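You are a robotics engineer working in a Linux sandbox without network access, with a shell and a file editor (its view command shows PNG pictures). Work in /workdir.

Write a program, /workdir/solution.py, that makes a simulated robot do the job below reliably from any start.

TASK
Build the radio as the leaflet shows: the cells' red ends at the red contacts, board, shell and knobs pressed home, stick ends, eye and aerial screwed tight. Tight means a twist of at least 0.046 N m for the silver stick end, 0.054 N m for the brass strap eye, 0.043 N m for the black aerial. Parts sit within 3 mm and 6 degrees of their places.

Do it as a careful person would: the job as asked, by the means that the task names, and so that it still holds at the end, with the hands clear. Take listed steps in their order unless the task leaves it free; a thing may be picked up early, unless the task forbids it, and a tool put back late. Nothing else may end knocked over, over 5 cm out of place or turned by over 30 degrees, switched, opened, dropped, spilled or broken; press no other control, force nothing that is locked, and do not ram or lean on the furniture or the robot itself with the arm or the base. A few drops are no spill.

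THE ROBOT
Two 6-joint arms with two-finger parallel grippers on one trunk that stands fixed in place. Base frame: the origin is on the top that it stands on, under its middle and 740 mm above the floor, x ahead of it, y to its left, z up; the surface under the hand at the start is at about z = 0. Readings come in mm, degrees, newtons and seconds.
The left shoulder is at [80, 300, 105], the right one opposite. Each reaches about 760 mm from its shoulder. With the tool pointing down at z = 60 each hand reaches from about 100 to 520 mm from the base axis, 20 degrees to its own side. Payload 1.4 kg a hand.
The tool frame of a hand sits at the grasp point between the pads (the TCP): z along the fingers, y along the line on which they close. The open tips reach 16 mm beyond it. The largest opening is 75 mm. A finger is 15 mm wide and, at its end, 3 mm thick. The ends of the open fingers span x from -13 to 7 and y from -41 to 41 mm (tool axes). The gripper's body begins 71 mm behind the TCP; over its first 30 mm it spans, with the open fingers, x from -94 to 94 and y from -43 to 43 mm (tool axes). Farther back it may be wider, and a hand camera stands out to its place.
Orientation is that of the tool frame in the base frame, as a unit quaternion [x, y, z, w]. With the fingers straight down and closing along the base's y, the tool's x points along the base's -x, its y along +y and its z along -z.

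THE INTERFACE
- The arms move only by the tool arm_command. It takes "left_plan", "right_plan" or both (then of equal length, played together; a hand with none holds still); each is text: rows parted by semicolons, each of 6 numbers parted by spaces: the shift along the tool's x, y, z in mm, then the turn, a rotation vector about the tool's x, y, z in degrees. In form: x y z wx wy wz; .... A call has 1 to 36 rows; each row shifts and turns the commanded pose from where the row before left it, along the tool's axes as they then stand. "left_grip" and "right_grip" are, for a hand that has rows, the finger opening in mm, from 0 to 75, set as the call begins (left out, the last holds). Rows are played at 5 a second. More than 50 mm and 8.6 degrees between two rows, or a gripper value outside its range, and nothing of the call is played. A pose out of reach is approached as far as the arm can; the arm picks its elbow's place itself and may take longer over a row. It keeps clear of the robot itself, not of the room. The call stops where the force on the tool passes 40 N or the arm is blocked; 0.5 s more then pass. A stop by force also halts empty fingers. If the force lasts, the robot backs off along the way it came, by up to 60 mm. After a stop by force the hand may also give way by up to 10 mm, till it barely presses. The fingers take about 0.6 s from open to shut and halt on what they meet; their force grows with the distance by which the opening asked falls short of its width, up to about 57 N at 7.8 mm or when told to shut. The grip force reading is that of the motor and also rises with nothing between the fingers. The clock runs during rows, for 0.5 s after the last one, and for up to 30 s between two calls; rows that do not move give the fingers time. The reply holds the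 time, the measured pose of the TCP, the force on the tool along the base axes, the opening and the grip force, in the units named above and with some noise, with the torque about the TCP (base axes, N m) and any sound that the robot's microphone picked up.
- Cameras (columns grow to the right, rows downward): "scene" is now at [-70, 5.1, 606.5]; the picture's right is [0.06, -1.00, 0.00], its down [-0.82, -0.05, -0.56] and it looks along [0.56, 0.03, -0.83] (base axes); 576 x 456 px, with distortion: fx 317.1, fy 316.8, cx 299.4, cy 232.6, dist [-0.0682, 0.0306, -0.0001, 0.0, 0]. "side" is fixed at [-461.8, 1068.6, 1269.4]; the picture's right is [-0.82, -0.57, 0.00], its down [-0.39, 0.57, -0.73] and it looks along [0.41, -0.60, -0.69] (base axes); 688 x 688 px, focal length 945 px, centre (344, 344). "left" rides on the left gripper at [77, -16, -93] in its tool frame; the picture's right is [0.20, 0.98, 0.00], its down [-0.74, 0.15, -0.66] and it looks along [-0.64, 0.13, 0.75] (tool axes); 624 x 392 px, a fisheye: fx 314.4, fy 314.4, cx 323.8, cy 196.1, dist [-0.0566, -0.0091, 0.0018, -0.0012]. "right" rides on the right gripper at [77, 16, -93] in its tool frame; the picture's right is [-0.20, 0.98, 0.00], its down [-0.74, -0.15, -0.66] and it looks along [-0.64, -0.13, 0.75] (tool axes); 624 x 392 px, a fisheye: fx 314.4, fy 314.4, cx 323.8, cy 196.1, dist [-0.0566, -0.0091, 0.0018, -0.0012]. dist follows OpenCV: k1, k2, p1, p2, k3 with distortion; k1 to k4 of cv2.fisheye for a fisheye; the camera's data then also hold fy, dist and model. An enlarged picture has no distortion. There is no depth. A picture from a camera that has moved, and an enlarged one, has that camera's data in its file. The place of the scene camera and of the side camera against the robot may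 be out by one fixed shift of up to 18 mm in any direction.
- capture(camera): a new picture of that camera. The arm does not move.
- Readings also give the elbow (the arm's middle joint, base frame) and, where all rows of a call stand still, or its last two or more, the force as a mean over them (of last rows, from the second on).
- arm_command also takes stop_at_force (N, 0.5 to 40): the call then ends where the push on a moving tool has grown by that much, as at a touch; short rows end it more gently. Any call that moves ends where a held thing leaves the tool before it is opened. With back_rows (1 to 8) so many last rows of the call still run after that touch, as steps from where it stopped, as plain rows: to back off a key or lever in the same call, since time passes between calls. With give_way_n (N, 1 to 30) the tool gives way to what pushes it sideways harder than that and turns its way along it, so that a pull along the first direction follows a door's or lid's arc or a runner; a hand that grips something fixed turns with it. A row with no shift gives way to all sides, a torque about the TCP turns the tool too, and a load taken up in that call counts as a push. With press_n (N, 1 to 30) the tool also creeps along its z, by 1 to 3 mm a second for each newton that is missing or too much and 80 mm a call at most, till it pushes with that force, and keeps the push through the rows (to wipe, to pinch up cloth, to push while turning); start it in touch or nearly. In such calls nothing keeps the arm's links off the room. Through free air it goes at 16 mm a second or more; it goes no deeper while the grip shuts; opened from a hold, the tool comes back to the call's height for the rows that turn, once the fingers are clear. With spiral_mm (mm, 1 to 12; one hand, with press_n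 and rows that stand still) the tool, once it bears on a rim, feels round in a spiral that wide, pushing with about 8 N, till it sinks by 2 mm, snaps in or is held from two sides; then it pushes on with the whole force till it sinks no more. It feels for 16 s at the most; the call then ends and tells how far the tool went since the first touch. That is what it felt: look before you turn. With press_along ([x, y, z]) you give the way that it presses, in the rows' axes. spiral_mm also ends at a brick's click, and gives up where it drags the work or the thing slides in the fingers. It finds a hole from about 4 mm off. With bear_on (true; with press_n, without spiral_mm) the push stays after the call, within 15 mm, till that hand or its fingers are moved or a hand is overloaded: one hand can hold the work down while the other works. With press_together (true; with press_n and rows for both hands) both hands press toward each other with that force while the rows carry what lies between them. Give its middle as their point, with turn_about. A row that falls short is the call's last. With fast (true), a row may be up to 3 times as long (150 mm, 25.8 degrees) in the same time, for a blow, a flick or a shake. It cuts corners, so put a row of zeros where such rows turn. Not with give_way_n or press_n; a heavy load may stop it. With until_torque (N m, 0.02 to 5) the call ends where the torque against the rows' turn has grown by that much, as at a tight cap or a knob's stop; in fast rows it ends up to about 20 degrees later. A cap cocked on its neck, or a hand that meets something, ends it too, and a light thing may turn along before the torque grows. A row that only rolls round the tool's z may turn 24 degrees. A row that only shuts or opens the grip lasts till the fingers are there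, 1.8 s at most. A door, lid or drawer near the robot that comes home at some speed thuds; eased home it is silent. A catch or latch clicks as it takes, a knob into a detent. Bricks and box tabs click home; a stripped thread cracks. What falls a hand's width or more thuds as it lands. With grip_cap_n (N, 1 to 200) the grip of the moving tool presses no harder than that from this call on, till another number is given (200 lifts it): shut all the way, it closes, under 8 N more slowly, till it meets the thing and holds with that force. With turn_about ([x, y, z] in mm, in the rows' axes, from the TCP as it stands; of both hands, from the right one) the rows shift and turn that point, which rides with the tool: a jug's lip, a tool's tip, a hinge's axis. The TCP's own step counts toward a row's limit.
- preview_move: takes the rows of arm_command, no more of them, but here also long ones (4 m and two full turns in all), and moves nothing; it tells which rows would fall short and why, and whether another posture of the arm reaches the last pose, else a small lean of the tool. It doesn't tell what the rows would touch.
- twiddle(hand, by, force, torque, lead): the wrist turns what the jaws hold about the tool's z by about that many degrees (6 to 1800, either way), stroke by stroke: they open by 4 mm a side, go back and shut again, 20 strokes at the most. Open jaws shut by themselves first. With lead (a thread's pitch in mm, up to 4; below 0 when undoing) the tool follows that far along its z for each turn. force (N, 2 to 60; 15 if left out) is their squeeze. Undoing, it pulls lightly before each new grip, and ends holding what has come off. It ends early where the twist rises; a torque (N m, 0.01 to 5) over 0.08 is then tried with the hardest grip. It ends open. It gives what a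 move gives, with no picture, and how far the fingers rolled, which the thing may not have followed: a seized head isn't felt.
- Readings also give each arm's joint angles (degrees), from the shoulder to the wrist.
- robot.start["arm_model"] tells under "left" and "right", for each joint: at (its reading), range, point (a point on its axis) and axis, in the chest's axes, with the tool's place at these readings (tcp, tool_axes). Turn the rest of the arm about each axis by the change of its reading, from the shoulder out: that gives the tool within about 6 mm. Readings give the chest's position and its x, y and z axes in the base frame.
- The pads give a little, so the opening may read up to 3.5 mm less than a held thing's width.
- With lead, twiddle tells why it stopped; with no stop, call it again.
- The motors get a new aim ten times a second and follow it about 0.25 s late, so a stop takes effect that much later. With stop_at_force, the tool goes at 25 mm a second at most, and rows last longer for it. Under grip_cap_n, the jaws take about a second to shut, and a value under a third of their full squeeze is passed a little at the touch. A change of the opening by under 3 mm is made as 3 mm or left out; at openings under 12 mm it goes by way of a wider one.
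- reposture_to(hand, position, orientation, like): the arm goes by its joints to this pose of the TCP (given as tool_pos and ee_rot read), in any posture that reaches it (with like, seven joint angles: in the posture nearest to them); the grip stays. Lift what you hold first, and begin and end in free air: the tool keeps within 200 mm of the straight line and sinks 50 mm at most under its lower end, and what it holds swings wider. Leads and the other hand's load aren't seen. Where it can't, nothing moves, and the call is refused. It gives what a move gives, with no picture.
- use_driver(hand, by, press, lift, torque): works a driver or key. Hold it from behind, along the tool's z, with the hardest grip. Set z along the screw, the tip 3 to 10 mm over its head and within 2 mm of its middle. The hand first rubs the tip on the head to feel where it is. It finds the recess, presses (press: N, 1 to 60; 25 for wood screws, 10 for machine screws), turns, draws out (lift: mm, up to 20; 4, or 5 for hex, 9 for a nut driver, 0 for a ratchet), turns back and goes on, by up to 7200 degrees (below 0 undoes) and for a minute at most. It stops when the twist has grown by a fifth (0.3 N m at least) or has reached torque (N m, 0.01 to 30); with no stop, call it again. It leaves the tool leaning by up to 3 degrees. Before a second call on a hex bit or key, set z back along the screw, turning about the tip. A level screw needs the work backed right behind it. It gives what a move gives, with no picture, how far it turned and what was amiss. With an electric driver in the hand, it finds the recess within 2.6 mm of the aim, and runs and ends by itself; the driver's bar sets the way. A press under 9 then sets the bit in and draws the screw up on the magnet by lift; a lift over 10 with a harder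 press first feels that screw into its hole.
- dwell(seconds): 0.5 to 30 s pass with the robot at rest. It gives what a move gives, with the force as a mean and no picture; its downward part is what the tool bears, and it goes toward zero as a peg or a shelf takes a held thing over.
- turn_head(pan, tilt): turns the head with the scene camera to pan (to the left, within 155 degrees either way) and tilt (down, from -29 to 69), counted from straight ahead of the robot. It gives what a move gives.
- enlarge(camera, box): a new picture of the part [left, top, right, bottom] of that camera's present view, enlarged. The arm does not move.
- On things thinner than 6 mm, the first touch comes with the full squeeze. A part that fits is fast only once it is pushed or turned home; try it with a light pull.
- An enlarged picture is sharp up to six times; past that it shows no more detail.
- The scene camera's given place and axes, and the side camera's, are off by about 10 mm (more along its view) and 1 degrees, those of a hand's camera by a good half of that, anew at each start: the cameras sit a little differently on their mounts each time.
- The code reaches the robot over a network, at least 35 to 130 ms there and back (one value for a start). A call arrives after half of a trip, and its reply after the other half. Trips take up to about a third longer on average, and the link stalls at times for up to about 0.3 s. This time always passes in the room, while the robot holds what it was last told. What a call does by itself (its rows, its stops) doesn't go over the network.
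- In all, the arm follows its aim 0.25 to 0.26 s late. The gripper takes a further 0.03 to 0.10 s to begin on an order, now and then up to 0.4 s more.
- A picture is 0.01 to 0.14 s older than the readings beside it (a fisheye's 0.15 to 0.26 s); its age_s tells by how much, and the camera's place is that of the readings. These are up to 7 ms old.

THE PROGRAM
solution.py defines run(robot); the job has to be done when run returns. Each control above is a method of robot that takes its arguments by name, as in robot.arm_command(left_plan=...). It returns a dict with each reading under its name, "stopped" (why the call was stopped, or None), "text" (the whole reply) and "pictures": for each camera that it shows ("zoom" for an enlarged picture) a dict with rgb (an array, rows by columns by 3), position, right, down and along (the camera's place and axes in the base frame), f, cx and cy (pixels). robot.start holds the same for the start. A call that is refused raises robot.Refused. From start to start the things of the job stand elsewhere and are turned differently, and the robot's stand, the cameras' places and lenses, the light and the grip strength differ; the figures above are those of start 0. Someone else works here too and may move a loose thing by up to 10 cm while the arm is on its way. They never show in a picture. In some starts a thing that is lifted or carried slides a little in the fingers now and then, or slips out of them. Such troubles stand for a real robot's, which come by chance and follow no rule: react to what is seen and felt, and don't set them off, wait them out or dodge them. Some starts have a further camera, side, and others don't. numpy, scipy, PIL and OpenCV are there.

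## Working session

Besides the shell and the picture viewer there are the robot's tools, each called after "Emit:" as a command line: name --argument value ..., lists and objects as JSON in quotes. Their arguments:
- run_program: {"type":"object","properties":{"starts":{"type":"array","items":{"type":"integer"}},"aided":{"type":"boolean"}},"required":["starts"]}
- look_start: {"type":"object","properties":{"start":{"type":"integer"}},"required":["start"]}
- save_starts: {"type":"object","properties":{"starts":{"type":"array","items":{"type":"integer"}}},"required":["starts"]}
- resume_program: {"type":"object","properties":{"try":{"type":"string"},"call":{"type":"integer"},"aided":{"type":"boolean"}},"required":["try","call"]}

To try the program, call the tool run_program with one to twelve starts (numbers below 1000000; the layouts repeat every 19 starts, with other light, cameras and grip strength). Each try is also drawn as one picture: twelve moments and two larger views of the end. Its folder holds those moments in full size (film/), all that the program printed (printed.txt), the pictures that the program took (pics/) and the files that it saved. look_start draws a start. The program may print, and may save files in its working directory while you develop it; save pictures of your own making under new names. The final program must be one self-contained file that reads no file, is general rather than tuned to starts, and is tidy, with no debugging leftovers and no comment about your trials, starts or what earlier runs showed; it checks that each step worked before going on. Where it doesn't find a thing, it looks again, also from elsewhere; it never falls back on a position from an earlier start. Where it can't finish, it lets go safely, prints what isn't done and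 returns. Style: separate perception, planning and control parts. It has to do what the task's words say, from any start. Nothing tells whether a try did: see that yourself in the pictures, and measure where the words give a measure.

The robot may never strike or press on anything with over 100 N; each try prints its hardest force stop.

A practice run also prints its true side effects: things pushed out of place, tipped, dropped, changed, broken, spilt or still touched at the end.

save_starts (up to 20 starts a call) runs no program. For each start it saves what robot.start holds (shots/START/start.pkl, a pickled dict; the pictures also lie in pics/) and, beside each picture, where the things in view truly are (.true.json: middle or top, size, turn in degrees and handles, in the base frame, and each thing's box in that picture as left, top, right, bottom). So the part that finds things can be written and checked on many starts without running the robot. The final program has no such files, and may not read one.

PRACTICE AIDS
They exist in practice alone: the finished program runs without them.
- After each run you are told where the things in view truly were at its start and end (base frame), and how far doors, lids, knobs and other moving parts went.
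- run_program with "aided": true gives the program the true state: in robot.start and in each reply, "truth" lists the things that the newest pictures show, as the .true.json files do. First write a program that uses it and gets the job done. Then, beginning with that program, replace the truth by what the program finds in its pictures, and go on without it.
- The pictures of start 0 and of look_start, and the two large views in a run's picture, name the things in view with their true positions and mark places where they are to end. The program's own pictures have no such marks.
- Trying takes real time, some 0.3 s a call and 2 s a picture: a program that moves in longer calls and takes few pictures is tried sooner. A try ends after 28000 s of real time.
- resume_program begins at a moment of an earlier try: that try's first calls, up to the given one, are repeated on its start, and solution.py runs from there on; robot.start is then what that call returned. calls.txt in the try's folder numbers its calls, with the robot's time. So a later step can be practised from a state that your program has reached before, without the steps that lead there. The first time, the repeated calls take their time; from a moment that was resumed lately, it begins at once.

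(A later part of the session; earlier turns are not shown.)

```bash
cd /workdir && cat src/d_camera.py src/e_fit.py src/f_find.py
```

```text
# ======================================================================
# Perception: cameras
# ======================================================================

class Lens:
    """Projects points of a camera's frame into its plain, distorted picture."""

    def __init__(self, data):
        self.focal = np.array([data['f'], data.get('fy', data['f'])])
        self.centre = np.array([data['cx'], data['cy']])
        self.size = np.array(data['rgb'].shape[1::-1])
        self.fisheye = data.get('model') == 'fisheye'
        self.dist = np.r_[data.get('dist', []), np.zeros(5)]

    def pixels(self, points):
        points = np.atleast_2d(points)
        k = self.dist
        radius = norm(points[:, :2]) + 1e-9
        if self.fisheye:
            t = np.arctan2(radius, points[:, 2])
            bent = t * (1 + k[0] * t ** 2 + k[1] * t ** 4 + k[2] * t ** 6 + k[3] * t ** 8)
        else:
            t = radius / np.maximum(points[:, 2], 1e-6)
            bent = t * (1 + k[0] * t ** 2 + k[1] * t ** 4 + k[4] * t ** 6)
        return self.centre + self.focal * points[:, :2] * (bent / radius)[:, None]


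def camera_pose(data):
    axes = np.array([data['right'], data['down'], data['along']], float).T
    u, _, v = np.linalg.svd(axes)
    return pose(data['position'], u @ v)


class Picture:
    """An enlarged, undistorted picture, with the camera's pose T as well as it is known."""

    def __init__(self, data, T=None, hiders=()):
        self.rgb = np.asarray(data['rgb'])
        self.f = data['f']
        self.centre = np.array([data['cx'], data['cy']], float)
        self.size = np.array(self.rgb.shape[1::-1])
        self.T = camera_pose(data) if T is None else T
        self.hiders = list(hiders)  # the camera's own hand, if it has one
        self.tones = cv2.GaussianBlur(np.log(self.rgb.astype(np.float32) + 12), (0, 0), 0.8)

    @property
    def eye(self):
        return self.T[:3, 3]

    def project(self, points):
        local = apply(inverse(self.T), points)
        return self.centre + self.f * local[..., :2] / np.maximum(local[..., 2:], 1e-6)

    def rays(self, pixels):
        flat = (np.asarray(pixels, float) - self.centre) / self.f
        return np.concatenate([flat, np.ones_like(flat[..., :1])], axis=-1) @ self.T[:3, :3].T

    def at_height(self, pixels, height):
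        rays = self.rays(pixels)
        return self.eye + rays * (height - self.eye[2]) / np.minimum(rays[..., 2:], -1e-3)

    def scale(self, point):
        """Pixels to the mm at this point."""
        return self.f / apply(inverse(self.T), point)[..., 2]

    def contains(self, pixels, margin=0):
        return ((pixels >= margin) & (pixels <= self.size - 1 - margin)).all(axis=-1)

    def sample(self, layer, pixels):
        pixels = np.asarray(pixels, np.float32)
        if not pixels.size:
            return np.zeros(pixels.shape[:-1] + layer.shape[2:])
        grid = pixels.reshape(len(pixels), -1, 2)
        values = cv2.remap(layer, grid, None, cv2.INTER_LINEAR, borderMode=cv2.BORDER_REPLICATE)
        return values.reshape(pixels.shape[:-1] + layer.shape[2:])


# ======================================================================
# Perception: fitting a shape to the edges in pictures
# ======================================================================

EDGE_CONTRAST = 0.035  # change of log colour per pixel at which an edge counts half


@dataclass
class Fit:
    T: np.ndarray            # the shape's pose
    support: float           # share of the visible edge points that lie on an edge of the picture
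    length: float            # mm of edge that were in view
    information: np.ndarray  # inverse covariance of a step along the shape's own axes


def hidden(points, eye, hiders):
    """For each point: does one of the hiders, given as (shape, pose, skin), stand in front of it?"""
    behind = np.zeros(len(points), bool)
    for shape, T, skin in hiders:
        back = inverse(T)
        behind |= shape.hides(apply(back, points), apply(back, eye), skin)
    return behind


class Outline:
    """The edge points of a shape that one picture can show."""

    def __init__(self, picture, shape, T, hiders=(), limit=900):
        eye = apply(inverse(T), picture.eye)
        points, tangents = shape.edges_from(eye)
        world = apply(T, points)
        keep = np.flatnonzero(picture.contains(picture.project(world), 4) & (picture.scale(world) > 0)
                              & (norm(np.cross(tangents, unit(points - eye))) > 0.25))
        stride = len(keep) // (2 * limit) + 1
        keep = keep[::stride]
        keep = keep[~shape.hides(points[keep], eye)]
        keep = keep[~hidden(world[keep], picture.eye, hiders)]
        self.picture, self.chosen, self.points, self.tangents = picture, keep, points[keep], tangents[keep]
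        self.spacing = shape.spacing * stride
        self.pixels = picture.project(world[keep])
        self.scale = picture.scale(world[keep])
        along = unit(picture.project(apply(T, self.points + 0.1 * self.tangents)) - self.pixels)
        self.normals = np.c_[-along[:, 1], along[:, 0]]
        self.found = self.strength = None

    def search(self, reach, count=4):
        """Notes the strongest edges within reach (mm) across each point, as offsets in pixels."""
        scale = np.median(self.scale)
        pitch = max(1.0, reach * scale / 16)
        half = int(np.ceil(reach * scale / pitch)) + 4
        offsets = pitch * np.arange(-half, half + 1)
        along = self.normals @ [[0, -1], [1, 0]]
        sideways = np.linspace(-1, 1, 5) * max(1.5, 0.5 * scale * min(self.spacing, 2.0))
        grid = (self.pixels[:, None, None] + offsets[:, None] * self.normals[:, None, None]
                + sideways[:, None, None] * along[:, None, None])
        profile = self.picture.sample(self.picture.tones, grid).mean(axis=1)
        slope = norm(profile[:, 3:-1] - profile[:, 1:-3] + 0.5 * (profile[:, 4:] - profile[:, :-4])) / 4
        left, middle, right = slope[:, :-2], slope[:, 1:-1], slope[:, 2:]
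        peaks = np.where((middle >= left) & (middle > right), middle, 0)
        best = np.argsort(-peaks, axis=1)[:, :count]
        left, middle, right, peaks = (np.take_along_axis(a, best, 1) for a in (left, middle, right, peaks))
        between = np.clip(0.5 * (left - right) / np.minimum(left - 2 * middle + right, -1e-9), -0.5, 0.5)
        self.found = offsets[best + 3] + pitch * between
        self.strength = peaks ** 2 / (peaks ** 2 + EDGE_CONTRAST ** 2)
        return self

    def misses(self, T):
        """How far (mm) each noted edge lies from its point at pose T, and how a step of T moves the point."""
        to_camera = inverse(self.picture.T) @ T
        local = apply(to_camera, self.points)
        pixels = self.picture.centre + self.picture.f * local[:, :2] / local[:, 2:]
        moved = ((pixels - self.pixels) * self.normals).sum(axis=1)
        pull = np.c_[self.normals, -(self.normals * local[:, :2]).sum(axis=1) / local[:, 2]] @ to_camera[:3, :3]
        return (self.found - moved[:, None]) / self.scale[:, None], np.c_[pull, np.radians(np.cross(self.points, pull))]

    def blur(self, spread):
        """The spread (mm) to allow, which is never finer than the pixels."""
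        return np.hypot(spread, 0.8 / self.scale)

    def votes(self, misses, spread):
        return self.strength * np.exp(-0.5 * (misses / self.blur(spread)[:, None]) ** 2)


def belief(T, shift, tilt, spin=None, axes=np.eye(3)):
    """Information matrix for steps of T, from tolerances along and about the given world axes."""
    shift, turns = np.broadcast_to(shift, 3), np.broadcast_to(tilt, 3).astype(float)
    if spin is not None:
        turns[2] = spin
    local = np.kron(np.eye(2), axes.T @ T[:3, :3])
    return local.T @ np.diag(1.0 / np.r_[shift, turns] ** 2) @ local


def fit_shape(pictures, shape, T, prior, hiders=None, reaches=(4.0, 2.0, 1.0), expected=None):
    """Moves the shape from pose T until its edges lie on those of the pictures.

    The prior (an information matrix) holds it near the expected pose, or else near T.
    hiders gives for each picture the (shape, pose, skin) of what may stand in front.
    """
    expected = T if expected is None else expected
    hiders = hiders or [()] * len(pictures)
    information, outlines = np.zeros((6, 6)), []
    for reach in reaches:
        outlines = [Outline(p, shape, T, h) for p, h in zip(pictures, hiders)]
        outlines = [o.search(reach) for o in outlines if len(o.points) > 5]
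        for spread in reach * np.array([0.5, 0.35, 0.25, 0.17, 0.12, 0.12]):
            information, gradient = np.zeros((6, 6)), -prior @ step_between(expected, T)
            for outline in outlines:
                misses, slopes = outline.misses(T)
                votes = outline.votes(misses, spread)
                votes /= votes.sum(axis=1, keepdims=True) + 0.25
                votes *= (outline.spacing / 5.0 / outline.blur(max(spread / 2, 0.12)) ** 2)[:, None]
                information += (slopes.T * votes.sum(axis=1)) @ slopes
                gradient += slopes.T @ (votes * misses).sum(axis=1)
            T = stepped(T, np.linalg.solve(information + prior, gradient))
    length = sum(o.spacing * len(o.points) for o in outlines)
    agreeing = sum(o.spacing * o.votes(o.misses(T)[0], 0.25).max(axis=1).sum() for o in outlines)
    return Fit(T, agreeing / max(length, 1.0), length, information)


# ======================================================================
# Perception: finding a part in a picture
# ======================================================================

# Each colour as log red/green, log blue/green, the spread of these, and its
# range of log brightness against the mat.
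PAINTS = {
    'red': (1.00, -0.09, 0.28, -1.7, 1.0), 'orange': (0.58, -0.88, 0.22, -1.2, 1.0),
    'yellow': (0.15, -0.95, 0.22, -0.6, 1.5), 'brass': (0.10, -0.76, 0.25, -1.0, 1.2),
    'blue': (-0.66, 0.48, 0.25, -1.1, 1.0), 'purple': (0.50, 0.76, 0.25, -1.5, 1.0),
    'green': (-0.72, -0.38, 0.18, -1.2, 0.0), 'screen': (-0.13, -0.21, 0.18, -0.1, 1.5),
    'black': (-0.04, 0.00, 0.30, -4.0, -0.55), 'silver': (-0.03, -0.02, 0.19, -0.75, 1.5),
    'shell': (-0.04, 0.04, 0.2, -1.6, 0.1), 'white': (0.01, -0.01, 0.15, 0.0, 1.5), 'mat': (-0.37, -0.22, 0.14, -1.0, 1.0)}
EDGE_DIRECTIONS = 8


def hue_likeness(tones, colour):
    red, blue, spread = PAINTS[colour][:3]
    distance = (tones[..., 0] - tones[..., 1] - red) ** 2 + (tones[..., 2] - tones[..., 1] - blue) ** 2
    return np.exp(-0.5 * (distance / spread ** 2) ** 2)


def mat_brightness(tones):
    """The log brightness that the mat has in this light, from the mat or else from the table."""
    tones = tones[::4, ::4].reshape(-1, 3)
    green = hue_likeness(tones, 'mat') > 0.5
    return np.median(tones[green, 1]) if green.mean() > 0.1 else np.percentile(tones[:, 1], 70) - 0.3


def likeness(tones, level, colour):
    """How well, from 0 to 1, these pixels show the colour."""
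    low, high = PAINTS[colour][3:]
    brightness = tones[..., 1] - level
    return hue_likeness(tones, colour) * np.clip(0.5 + 3 * np.minimum(brightness - low, high - brightness), 0, 1)


def structure(tones):
    """The entries xx, yy, xy of the structure tensor of each pixel."""
    gx, gy = cv2.Sobel(tones, cv2.CV_32F, 1, 0) / 8, cv2.Sobel(tones, cv2.CV_32F, 0, 1) / 8
    return (gx * gx).sum(axis=2), (gy * gy).sum(axis=2), (gx * gy).sum(axis=2)


def visible_spots(picture, shape, T, hiders=()):
    """Pixels, colours and weights of the painted spots that the picture can show."""
    eye = apply(inverse(T), picture.eye)
    points, normals = shape.spots[:, :3], shape.spots[:, 3:]
    pixels = picture.project(apply(T, points))
    keep = np.flatnonzero(((unit(eye - points) * normals).sum(axis=1) > 0.25) & picture.contains(pixels, 2))
    keep = keep[~shape.hides(points[keep], eye)]
    keep = keep[~hidden(apply(T, points[keep]), picture.eye, hiders)]
    _, group, counts = np.unique(shape.paints[keep], return_inverse=True, return_counts=True)
    weights = counts[group] ** -0.5
    return pixels[keep], shape.paints[keep], weights / max(weights.sum(), 1e-9)


def colour_agreement(picture, shape, T, hiders=()):
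    pixels, colours, weights = visible_spots(picture, shape, T, hiders)
    tones, level = picture.sample(picture.tones, pixels), mat_brightness(picture.tones)
    return sum(likeness(tones[colours == c], level, c) @ weights[colours == c] for c in set(colours))


class Matcher:
    """Slides the looks of a shape over a coarse cut-out of a picture."""

    RADIUS = 24  # pixels that the shape's radius takes in the cut-out

    def __init__(self, picture, shape, centre, radius, reach):
        self.picture, self.shape, self.colours = picture, shape, sorted(set(shape.paints))
        scale = picture.scale(centre)
        self.zoom = min(1.0, self.RADIUS / (radius * scale))
        self.reach = int(np.ceil(reach * scale * self.zoom))
        half = int(1.7 * radius * scale * self.zoom) + self.reach
        self.origin = picture.project(centre) - half / self.zoom
        smooth = cv2.GaussianBlur(picture.tones, (0, 0), 0.4 / self.zoom)
        to_cut = self.zoom * np.c_[np.eye(2), -self.origin]
        tones = cv2.warpAffine(smooth, to_cut, (2 * half + 1,) * 2, borderMode=cv2.BORDER_REPLICATE)
        xx, yy, xy = structure(tones)
        direction, strength = np.arctan2(2 * xy, xx - yy) / 2, (xx + yy) / (xx + yy + 0.05 ** 2)
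        layers = [cv2.GaussianBlur(strength * np.cos(direction - np.pi * k / EDGE_DIRECTIONS) ** 8, (0, 0), 0.8)
                  for k in range(EDGE_DIRECTIONS)]
        level = mat_brightness(picture.tones)
        layers += [likeness(tones, level, colour) for colour in self.colours]
        self.windows = np.lib.stride_tricks.sliding_window_view(
            np.array(layers, np.float32), (2 * self.reach + 1,) * 2, axis=(1, 2))

    def _votes(self, layers, pixels):
        cells = np.round((pixels - self.origin) * self.zoom).astype(int) - self.reach
        columns, rows = np.clip(cells, 0, self.windows.shape[1] - 1).T
        return self.windows[layers, rows, columns]

    def slide(self, T, middle, hiders=()):
        """The best score of the shape so turned, and its pose there, at the same height."""
        outline = Outline(self.picture, self.shape, T, hiders, limit=80)
        if len(outline.points) < 10:
            return 0.0, T
        directions = np.arctan2(outline.normals[:, 1], outline.normals[:, 0]) * EDGE_DIRECTIONS / np.pi
        scores = self._votes(np.round(directions).astype(int) % EDGE_DIRECTIONS, outline.pixels).mean(axis=0)
        pixels, colours, weights = visible_spots(self.picture, self.shape, T, hiders)
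        if len(pixels):
            layers = EDGE_DIRECTIONS + np.searchsorted(self.colours, colours)
            scores = scores + 0.4 * np.tensordot(weights, self._votes(layers, pixels), 1)
        row, column = np.unravel_index(scores.argmax(), scores.shape)
        centre = apply(T, middle)
        pixel = self.picture.project(centre) + (np.array([column, row]) - self.reach) / self.zoom
        return scores.max(), shifted(T, self.picture.at_height(pixel, centre[2]) - centre)


def narrowing(reach):
    """Search reaches that halve down to about a millimetre."""
    return np.geomspace(max(reach, 2.0), 1.0, max(2, round(np.log2(reach)) + 1))


def resting_turns(kind, step=8.0):
    """All the ways in which a part of this kind can lie on a level surface."""
    for up in kind.rests:
        period = 360 if abs(up[2]) < 0.5 else 360 / kind.symmetry if kind.symmetry else step
        for yaw in np.linspace(0, period, round(period / step), endpoint=False):
            yield rot_z(yaw) @ turn_onto(up, Z)


def underside(shape, T):
    """Points along the edges and the lowest lines of a shape at pose T."""
    centres, axes, radii = shape.rounds[:, :3], shape.rounds[:, 3:6], shape.rounds[:, 6:7]
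    lowest = centres - radii * unit(T[2, :3] - axes * (axes @ T[2, :3])[:, None])
    return apply(T, np.vstack([shape.edges[:, :3], lowest]))


def same_look(kind, A, B, shift=4.0, angle=20.0):
    """Do two poses of a part come to the same, as far as its symmetry lets one tell?"""
    if norm(apply(A, kind.middle) - apply(B, kind.middle)) > shift:
        return False
    return norm(step_between(A, nearest_twin(kind.symmetry, B, A))[3:]) < angle


def nearest_twin(symmetry, T, like):
    """Among the poses that this symmetry makes the same as T, the one that is turned most like the other."""
    D = T[:3, :3].T @ like[:3, :3]
    spin = np.degrees(np.arctan2(D[1, 0] - D[0, 1], D[0, 0] + D[1, 1]))
    if symmetry:
        spin = round(spin * symmetry / 360) * 360 / symmetry
    return T @ pose(R=rot_z(spin))


@dataclass
class Sighting:
    T: np.ndarray
    score: float         # from 0 to 1, by edges and colours
    lead: float = 1.0    # by how much it beats the best different reading of the picture


def judge(picture, kind, fit, hiders=()):
    colours = colour_agreement(picture, kind.shape, fit.T, hiders)
    return Sighting(fit.T, fit.support * (0.3 + 0.7 * colours) if fit.length > kind.radius else 0.0)


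def fit_resting(picture, kind, T, ground, hiders=()):
    """Fits a part that rests on the ground, a height map: level if it can be, else leaning."""
    shape, reaches = kind.shape, narrowing(0.14 * kind.radius)

    def settled(T):
        points = underside(shape, T)
        return shifted(T, -Z * (points[:, 2] - ground.floor(points)).min())

    fit = fit_shape([picture], shape, T, belief(T, (10, 10, 1), 1, 15), [hiders], reaches)
    leaning = fit
    for tolerance, reach in ((5, reaches), (1.5, reaches[-2:])):
        expected = settled(leaning.T)
        leaning = fit_shape([picture], shape, leaning.T, belief(expected, (10, 10, tolerance), 10, 15),
                            [hiders], reach, expected)
    return judge(picture, kind, leaning if leaning.support > fit.support + 0.03 else fit, hiders)


def locate(picture, kind, near, reach, ground, hiders=(), tries=5):
    """Looks for a resting part within reach of a point, however it may lie."""
    floor = ground.floor(near[None])[0]
    matcher = Matcher(picture, kind.shape, near, kind.radius, reach + 0.5 * kind.radius)
    matches = []
    for R in resting_turns(kind):
        height = floor - ((kind.corners - kind.middle) @ R[2]).min()
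        centre = picture.at_height(picture.project(near), height)
        matches.append(matcher.slide(pose(centre - R @ kind.middle, R), kind.middle, hiders))
    matches.sort(key=lambda match: -match[0])
    starts = []
    for score, T in matches:
        if len(starts) < tries and score > 0.8 * matches[0][0] and not any(same_look(kind, T, S) for S in starts):
            starts.append(T)
    sightings = []
    for T in starts:
        centre = apply(T, kind.middle)
        lift = ground.floor(centre[None])[0] - floor
        T = shifted(T, picture.at_height(picture.project(centre), centre[2] + lift) - centre)
        sightings.append(fit_resting(picture, kind, T, ground, hiders))
    return best_of(kind, sightings)


def best_of(kind, sightings):
    best = max(sightings, key=lambda s: s.score)
    rivals = [s.score for s in sightings if not same_look(kind, s.T, best.T, kind.radius / 2, 35)]
    return Sighting(best.T, best.score, best.score - max(rivals, default=0.0))


def find_radio(picture, guess, reach, yaws, tilt):
    """Fits the back shell to a picture whose camera may be far from where it is thought to be."""
    matcher = Matcher(picture, BACK, guess[:3, 3], 75, reach)
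    matches = sorted((matcher.slide(guess @ pose(R=rot_z(yaw)), 8 * Z, picture.hiders) for yaw in yaws), key=lambda m: -m[0])
    fits = []
    for T, first in itertools.product([matches[0][1], guess, matches[1][1]], (6, 14)):
        fit = fit_shape([picture], BACK, T, belief(T, 20, tilt), [picture.hiders], narrowing(first))
        fits.append(fit_shape([picture], BACK, fit.T, belief(T, 40, 2 * tilt), [picture.hiders], (2, 1, 0.7)))
        if fits[-1].support > 0.68:
            break
    return max(fits, key=lambda fit: fit.support)


def find_fingers(pictures, openings):
    """Fits the fingers to pictures that are posed in the tool's frame, each with its own opening."""
    prior, first = belief(np.eye(4), 6, 0.6), finger_shape(openings[0])
    starts = [pose(shift) for shift in itertools.product((-7, 0, 7), (-6, 0, 6), (-7, 0, 7))]
    rough = [fit_shape(pictures[:1], first, T, prior, reaches=(4, 2), expected=np.eye(4)) for T in starts]
    T = max(rough, key=lambda fit: fit.support).T
    return [fit_shape([picture], finger_shape(opening), T, prior, reaches=(2, 1, 0.7), expected=np.eye(4))
            for picture, opening in zip(pictures, openings)]


def fit_held(picture, kind, T, tool, hiders):
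    """Fits a part between the fingers: where it is expected, or else where it has slid."""
    axes = tool[:3, :3]
    firm = fit_shape([picture], kind.shape, T, belief(T, (1.2, 0.4, 0.4), (0.4, 0.5, 0.4), axes=axes), [hiders], (3, 1.5, 1))
    loose = belief(T, (4, 0.5, 5), (0.7, 8, 0.7), axes=axes)
    slid = max((fit_shape([picture], kind.shape, shifted(T, -drop * Z), loose, [hiders], (5, 2.5, 1.5, 1), T)
                for drop in (0, 5)), key=lambda fit: fit.support)
    return judge(picture, kind, slid if slid.support > firm.support + 0.06 else firm, hiders)


def come_to_rest(kind, T, ground):
    """The pose into which a part that is let go at pose T will most likely settle."""
    upward = T[2, :3]
    choices = [Z, -Z, unit(upward * (1, 1, 0))] if not kind.spins else [side * axis for side in (1, -1) for axis in (X, Y, Z)]
    R = turn_onto(T[:3, :3] @ max(choices, key=lambda up: up @ upward), Z) @ T[:3, :3]
    centre = apply(T, kind.middle)
    centre[2] = ground.floor(centre) - ((kind.corners - kind.middle) @ R[2]).min()
    return pose(centre - R @ kind.middle, R)
```

```bash
cd /workdir && cat src/g_map.py src/h_arms.py src/i_calibration.py; cat tmp/v4.py dev/x2.py dev/truth.py
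```

```text
# ======================================================================
# Perception: what stands where
# ======================================================================

class HeightMap:
    """The height of whatever stands on the table, in cells of a millimetre."""

    ORIGIN, SIZE = np.array([-150, -700]), (1000, 1550)
    MARGINS = (1, 3, 6, 12, 18, 24)

    def __init__(self, things):
        """things lists (shape, pose) pairs."""
        self.heights = np.zeros(self.SIZE, np.float32)
        solids = [apply(T, corners) for shape, T in things for corners in shape.solids]
        for corners in sorted(solids, key=lambda c: c[:, 2].max()):
            outline = cv2.convexHull(np.round(16 * (corners[:, :2] - self.ORIGIN)[:, ::-1]).astype(np.int32))
            cv2.fillConvexPoly(self.heights, outline, float(corners[:, 2].max()), shift=4)

    @staticmethod
    def _disc(radius):
        return cv2.getStructuringElement(cv2.MORPH_ELLIPSE, (2 * radius + 1,) * 2)

    def _widened(self):
        layers = [self.heights]
        for growth in np.diff(np.r_[0, self.MARGINS]):
            layers.append(cv2.dilate(layers[-1], self._disc(growth)))
        return np.array(layers[1:])

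    def _narrowed(self):
        return cv2.erode(self.heights, self._disc(2))

    def _cells(self, points):
        return tuple(np.clip((points[..., k] - self.ORIGIN[k] + 0.5).astype(int), 0, self.SIZE[k] - 1) for k in (0, 1))

    def height(self, points, level):
        """The greatest height within the margin of this level around each point."""
        return self._widened[(np.minimum(level, len(self.MARGINS) - 1), *self._cells(points))]

    def floor(self, points):
        """The height of what is wide enough to carry a part at these points."""
        return self._narrowed[self._cells(points)]


@dataclass(eq=False)
class Part:
    kind: Kind
    T: np.ndarray = None  # None while it is in a hand or its place is unknown
    seat: int = None      # which of its kind's seats it has been put on
    sure: bool = True     # false while it is open which end of it has the hole


class Bench:
    """The table with the radio, the leaflet and the parts."""

    def __init__(self, radio):
        self.radio = radio
        self.leaflet = (ANY_LEAFLET, np.eye(4))
        self.parts = [Part(kind) for kind in LEAFLET_ORDER for _ in kind.seats]

    def seat_pose(self, kind, seat):
        return self.radio @ kind.seats[seat]

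    def placed(self, without=None):
        return [part for part in self.parts if part.T is not None and part is not without]

    def heights(self, without=None):
        fixed = [(MAT, self.radio), (BACK, self.radio), (WALLS, self.radio), (STAND, np.eye(4)),
                 (self.leaflet[0], self.radio @ self.leaflet[1])]
        return HeightMap(fixed + [(part.kind.shape, part.T) for part in self.placed(without)])

    def hiders(self, picture, point, radius, without=None):
        """What may stand between a picture's camera and a ball around this point."""
        def in_the_way(centre, size):
            sight = point - picture.eye
            along = np.clip((centre - picture.eye) @ sight / (sight @ sight), 0, 1)
            return norm(picture.eye + along * sight - centre) < size + radius
        things = [(part.kind.shape, part.T, 1.0) for part in self.placed(without)
                  if in_the_way(apply(part.T, part.kind.middle), part.kind.radius)]
        if without is not BACK and in_the_way(self.radio[:3, 3], 120):
            things.append((BACK, self.radio, 1.0))
        return things + picture.hiders


# ======================================================================
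# Arms: kinematics
#
# Joint angles q are turn, shoulder, elbow, wrist pitch, wrist yaw and
# roll. All functions here take whole arrays of postures or poses.
# ======================================================================

JOINT_RANGE = np.array([[-148, -88, 2, -88, 2, -118], [173, 118, 175, 88, 178, 118]], float)


def turns_about(axis, angles):
    """Rotation matrices about axis 0, 1 or 2."""
    a, b = (axis + 1) % 3, (axis + 2) % 3
    R = np.zeros(np.shape(angles) + (3, 3))
    R[..., axis, axis] = 1
    R[..., a, a] = R[..., b, b] = np.cos(np.radians(angles))
    R[..., b, a] = np.sin(np.radians(angles))
    R[..., a, b] = -R[..., b, a]
    return R


def poses(positions, R):
    T = np.zeros(positions.shape[:-1] + (4, 4))
    T[..., :3, :3], T[..., :3, 3], T[..., 3, 3] = R, positions, 1
    return T


def joint_margin(q):
    """Degrees left to the nearest end of a joint's range; far below zero if out of reach."""
    return np.nan_to_num(np.minimum(q - JOINT_RANGE[0], JOINT_RANGE[1] - q).min(axis=-1), nan=-99)


class Arm:
    SHOULDER, TCP = np.array([20.0, 0, 105]), np.array([-44.0, 0, -166.3])
    UPPER, FOREARM, BEND, WRIST = 264.0, 252.24, 13.76, 74.0
    MASSES = (1.3, 1.0, 0.5, 0.4, 0.7)  # kg, of the links after the shoulder

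    def __init__(self, side):
        self.side = side
        self.sign = 1 if side == 'right' else -1
        self.base = np.array([60.0, -300.0 * self.sign, 0])

    def chain(self, q):
        """The places of shoulder, elbow and the two wrist joints, the axes of all joints, and the tool's pose."""
        q = np.moveaxis(np.asarray(q, float), -1, 0)
        turned = turns_about(2, self.sign * q[0])
        shoulder = self.base + turned @ self.SHOULDER
        elbow = shoulder + self.UPPER * (turned @ turns_about(1, q[1]))[..., 2]
        wrist = elbow + self.FOREARM * (turned @ turns_about(1, q[1] + q[2] - self.BEND))[..., 2]
        pitched = turned @ turns_about(1, q[1] + q[2] + q[3] - 180)
        palm = wrist - self.WRIST * pitched[..., 2]
        yawed = pitched @ turns_about(0, self.sign * (90 - q[4]))
        rolled = yawed @ turns_about(2, -self.sign * q[5])
        axes = [self.sign * turned[..., 2]] + 3 * [turned[..., 1]] + [-self.sign * pitched[..., 0], -self.sign * yawed[..., 2]]
        return [shoulder, elbow, wrist, palm], axes, poses(palm + rolled @ self.TCP, rolled @ DOWN)

    def forward(self, q):
        return self.chain(q)[2]

    def backward(self, T):
        """The joint angles, elbow up, for these poses of the tool; NaN where the arm is too short."""
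        R = T[..., :3, :3] @ DOWN
        palm = T[..., :3, 3] - R @ self.TCP - self.base
        swing = np.degrees(np.arctan2(palm[..., 1], palm[..., 0]))
        M = turns_about(2, -swing) @ R
        pitch = np.arctan2(M[..., 0, 2], M[..., 2, 2])
        out = np.hypot(palm[..., 0], palm[..., 1]) + self.WRIST * np.sin(pitch) - self.SHOULDER[0]
        up = palm[..., 2] + self.WRIST * np.cos(pitch) - self.SHOULDER[2]
        cosine = (out ** 2 + up ** 2 - self.UPPER ** 2 - self.FOREARM ** 2) / (2 * self.UPPER * self.FOREARM)
        bend = np.arccos(np.where(np.abs(cosine) <= 1, cosine, np.nan))
        lift = np.arctan2(out, up) - np.arctan2(self.FOREARM * np.sin(bend), self.UPPER + self.FOREARM * np.cos(bend))
        lift, bend = np.degrees(lift), np.degrees(bend) + self.BEND
        yaw = 90 + self.sign * np.degrees(np.arcsin(np.clip(M[..., 1, 2], -1, 1)))
        roll = -self.sign * np.degrees(np.arctan2(M[..., 1, 0], M[..., 1, 1]))
        return np.stack([self.sign * swing, lift, bend, np.degrees(pitch) + 180 - lift - bend, yaw, roll], axis=-1)

    def weight_torques(self, q):
        """The torque (N m) that the arm's weight puts on each joint."""
        (shoulder, elbow, wrist, palm), axes, T = self.chain(q)
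        centres = [(shoulder + elbow) / 2, (elbow + wrist) / 2, wrist, palm, (T @ [-40, 0, -100, 1])[..., :3]]
        torques = [0 * palm[..., 0]]
        for k, joint in enumerate([shoulder, elbow, wrist, palm, palm]):
            lever = sum(mass * (centre - joint) for mass, centre in zip(self.MASSES[k:], centres[k:]))
            torques.append((axes[k + 1] * np.cross(lever, -9.81e-3 * Z)).sum(axis=-1))
        return np.stack(torques, axis=-1)


ARMS = [Arm('left'), Arm('right')]


# ======================================================================
# Arms: correcting the readings by sight
# ======================================================================

def carried(T):
    """The matrix that turns a small step of a frame into the step of pose T, which rides on that frame."""
    back = T[:3, :3].T
    return np.block([[back, np.radians(back @ np.cross(np.eye(3), T[:3, 3]).T)], [np.zeros((3, 3)), back]])


class Calibration:
    """The errors of both arms and the place of the radio, estimated together from the hands' cameras.

    Each arm has an offset for each joint, a sag of each joint under the arm's weight, and a
    step from the camera's stated mount to its true one.
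    """

    ARM_SPREADS = np.r_[np.full(6, 1.5), 0.01, 0.1, 0.15, 0.5, 0.5, 0.5, np.full(3, 6.0), np.full(3, 0.7)]
    SPREADS = np.r_[ARM_SPREADS, ARM_SPREADS, 25.0, 25.0, 2.0]
    UNEXPLAINED = np.diag(np.r_[np.full(3, 0.35), np.full(3, 0.1)] ** 2)

    def __init__(self, stated_mounts):
        self.stated_mounts = stated_mounts
        self.rough_radio = np.eye(4)
        self.values = np.zeros(len(self.SPREADS))
        self.covariance = np.diag(self.SPREADS ** 2)
        self.views = []

    def _of(self, arm):
        return self.values[18 * ARMS.index(arm):][:18].reshape(3, 6)

    def _error(self, arm, q):
        offsets, sags, _ = self._of(arm)
        return offsets + sags * arm.weight_torques(q)

    def true_joints(self, arm, read):
        return read + self._error(arm, read)

    def read_joints(self, arm, true):
        return true - self._error(arm, true - self._error(arm, true))

    def mount(self, arm):
        return stepped(self.stated_mounts[arm], self._of(arm)[2])

    def camera(self, arm, read):
        return arm.forward(self.true_joints(arm, read)) @ self.mount(arm)

    @property
    def radio(self):
        x, y, yaw = self.values[-3:]
        return self.rough_radio @ pose((x, y, 0), rot_z(yaw))

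    def _expected(self, arm, read):
        """The camera's pose against the radio at these joint readings, or against the tool if there are none."""
        return self.mount(arm) if read is None else inverse(self.radio) @ self.camera(arm, read)

    def slopes(self, arm, read):
        """How the expected pose of the camera steps with each of the estimated values."""
        values, centre = self.values, self._expected(arm, read)
        slopes = np.zeros(centre.shape[:-2] + (6, len(values)))
        for k in [*range(18 * ARMS.index(arm), 18 * ARMS.index(arm) + 18), -3, -2, -1]:
            self.values = values + 0.01 * np.eye(len(values))[k]
            D = np.linalg.solve(centre, self._expected(arm, read))
            slopes[..., k] = np.concatenate([D[..., :3, 3], np.degrees(D[..., [2, 0, 1], [1, 2, 0]])], axis=-1) / 0.01
        self.values = values
        return slopes

    def add_view(self, arm, read, camera, fit):
        """Takes in a fit of the radio, or of the fingers if read is None, made with the camera at this pose."""
        seen = inverse(fit.T) @ camera
        covariance = carried(seen) @ np.linalg.inv(fit.information + 1e-3 * np.eye(6)) @ carried(seen).T
        covariance += self.UNEXPLAINED * (0.1 if read is None else 1)
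        self.views.append((arm, read, seen, np.linalg.inv(covariance), self.slopes(arm, read)))
        for _ in range(3):
            information, gradient = np.diag(self.SPREADS ** -2), -self.values / self.SPREADS ** 2
            for arm, read, seen, weight, slopes in self.views:
                miss = step_between(self._expected(arm, read), seen)
                weight = weight / max(1, miss @ weight @ miss / 40) ** 0.5
                information += slopes.T @ weight @ slopes
                gradient += slopes.T @ weight @ miss
            self.covariance = np.linalg.inv(information)
            self.values = self.values + self.covariance @ gradient

    def doubt(self, slopes):
        """How much a view with these slopes would tell."""
        spread = slopes @ self.covariance @ slopes.swapaxes(-1, -2) + self.UNEXPLAINED
        return np.linalg.slogdet(spread)[1] - np.linalg.slogdet(self.UNEXPLAINED)[1]
exec(open('/workdir/dev/lib.py').read())
import pickle
JIG={4:(315,40),11:(315,190),5:(265,90),13:(315,140)}
def jac(arm,q):
    (sh,el,wr,pa),ax,T=arm.chain(q); P=[arm.base,sh,el,wr,pa,pa]
    return np.array([np.r_[T[:3,:3].T@np.radians(np.cross(a,T[:3,3]-p)),T[:3,:3].T@a] for p,a in zip(P,ax)]).T,T
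D={}
for s in JIG:
    V=pickle.load(open(f'runs/012_start{s}/views.pkl','rb')); C=pickle.load(open(f'runs/012_start{s}/cal.pkl','rb')); TJ=pose([*JIG[s],8],rot_z(-90))
    for a,arm in enumerate(ARMS):
        M=stepped(C['mounts'][a],C['values'][18*a+12:18*a+18]); d=[]
        for v in V:
            if v['arm']!=a or v['sup']<.6: continue
            seen=inverse(v['T'])@v['cam']; tool=TJ@seen@inverse(M); J,T=jac(arm,v['read']); A=carried(seen@inverse(M)); cov=A@np.linalg.inv(v['info'])@A.T
            d.append(dict(q=v['read'],e=step_between(T,tool),J=J,T=T,cov=cov,dir=np.sign(v['path'][-1]-v['path'][-2]),qe=arm.backward(tool)-v['read'],sup=v['sup'],tau=arm.weight_torques(v['read']),dist=norm(seen[:3,3])))
        D[s,a]=d
if __name__=='__main__':
  for key in [(4,1),(11,0)]:
    print(key)
    for x in D[key]: print(x['q'].round().astype(int),x['qe'],x['dir'].astype(int),x['tau'][1:].round(1),round(x['sup'],2),np.sqrt(np.diag(x['cov'])).round(2)[[0,2,3]])
def dev_run(robot):
    b=Builder(robot); out=[]; rng=np.random.default_rng(1)
    for hand in b.rig.hands.values(): b.park(hand)
    b.find_bench(); c=b.rig.calibration
    for arm in ARMS:
        b.calibrate(arm,6); hand=b.rig.hands[arm]; H=b.bench.heights(); Q=calibration_postures(arm,c,H,2000); Q=Q[rng.permutation(len(Q))[:22]]
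        def view(st):
            picture=hand.picture(c.radio[:3,3],135); fit=find_radio(picture,c.radio,15,(0,-2,2),1)
            out.append(dict(arm=ARMS.index(arm),read=picture.read,cam=picture.T,T=fit.T,info=fit.information,sup=fit.support,path=np.vstack(st)[-6:],readings={k:v for k,v in b.rig.readings.items() if k.startswith(arm.side)}))
        while len(Q):
            k=np.abs(Q-hand.joints).max(1).argmin(); q=Q[k]; Q=np.delete(Q,k,0)
            try:
                st=b.route(hand,arm.forward(q),75); hand.follow(st); view(st)
                if len(Q)%5==0:
                    d=rng.choice([-1,1],6)*2.5
                    for s in (1,-1):
                        st=[between(hand.joints,q+s*d),between(q+s*d,q)]; hand.follow(st); view(st)
            except Setback as e: note('skip',e)
    pickle.dump(out,open('views.pkl','wb'))
def layout_truth(s):
    import json,glob
    T={}
    for f in sorted(glob.glob(f'/workdir/shots/{s}/pics/*.true.json')):
        d=json.load(open(f)); d=d if isinstance(d,list) else d.get('things',d)
        for t in d: T[(t['name'],tuple(t['centre']))]=t
    return list(T.values())
def truth_pose(K,t):
    yaw,tilt=t['yaw'],t['tilt']
    if K is CELL: R=rot_z(yaw)@rot_y(90)
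    else: R=rot_z(yaw)@rot_y(tilt if tilt>30 else 0)
    T=pose(np.array(t['centre'])-R@K.middle,R); low=apply(T,K.corners)[:,2].min()
    return shifted(T,-min(low,0)*Z)
def bench_from_truth(tr):
    a=[t for t in tr if 'aerial' in t['name']][0]['centre']; b=Bench(pose([a[0]-140,a[1]+150,8.],rot_z(-90)))
    for t in tr:
        K=[k for k in LEAFLET_ORDER if k.name in t['name']][0]; p=[p for p in b.parts if p.kind is K and p.T is None][0]; p.T=truth_pose(K,t)
    return b
```

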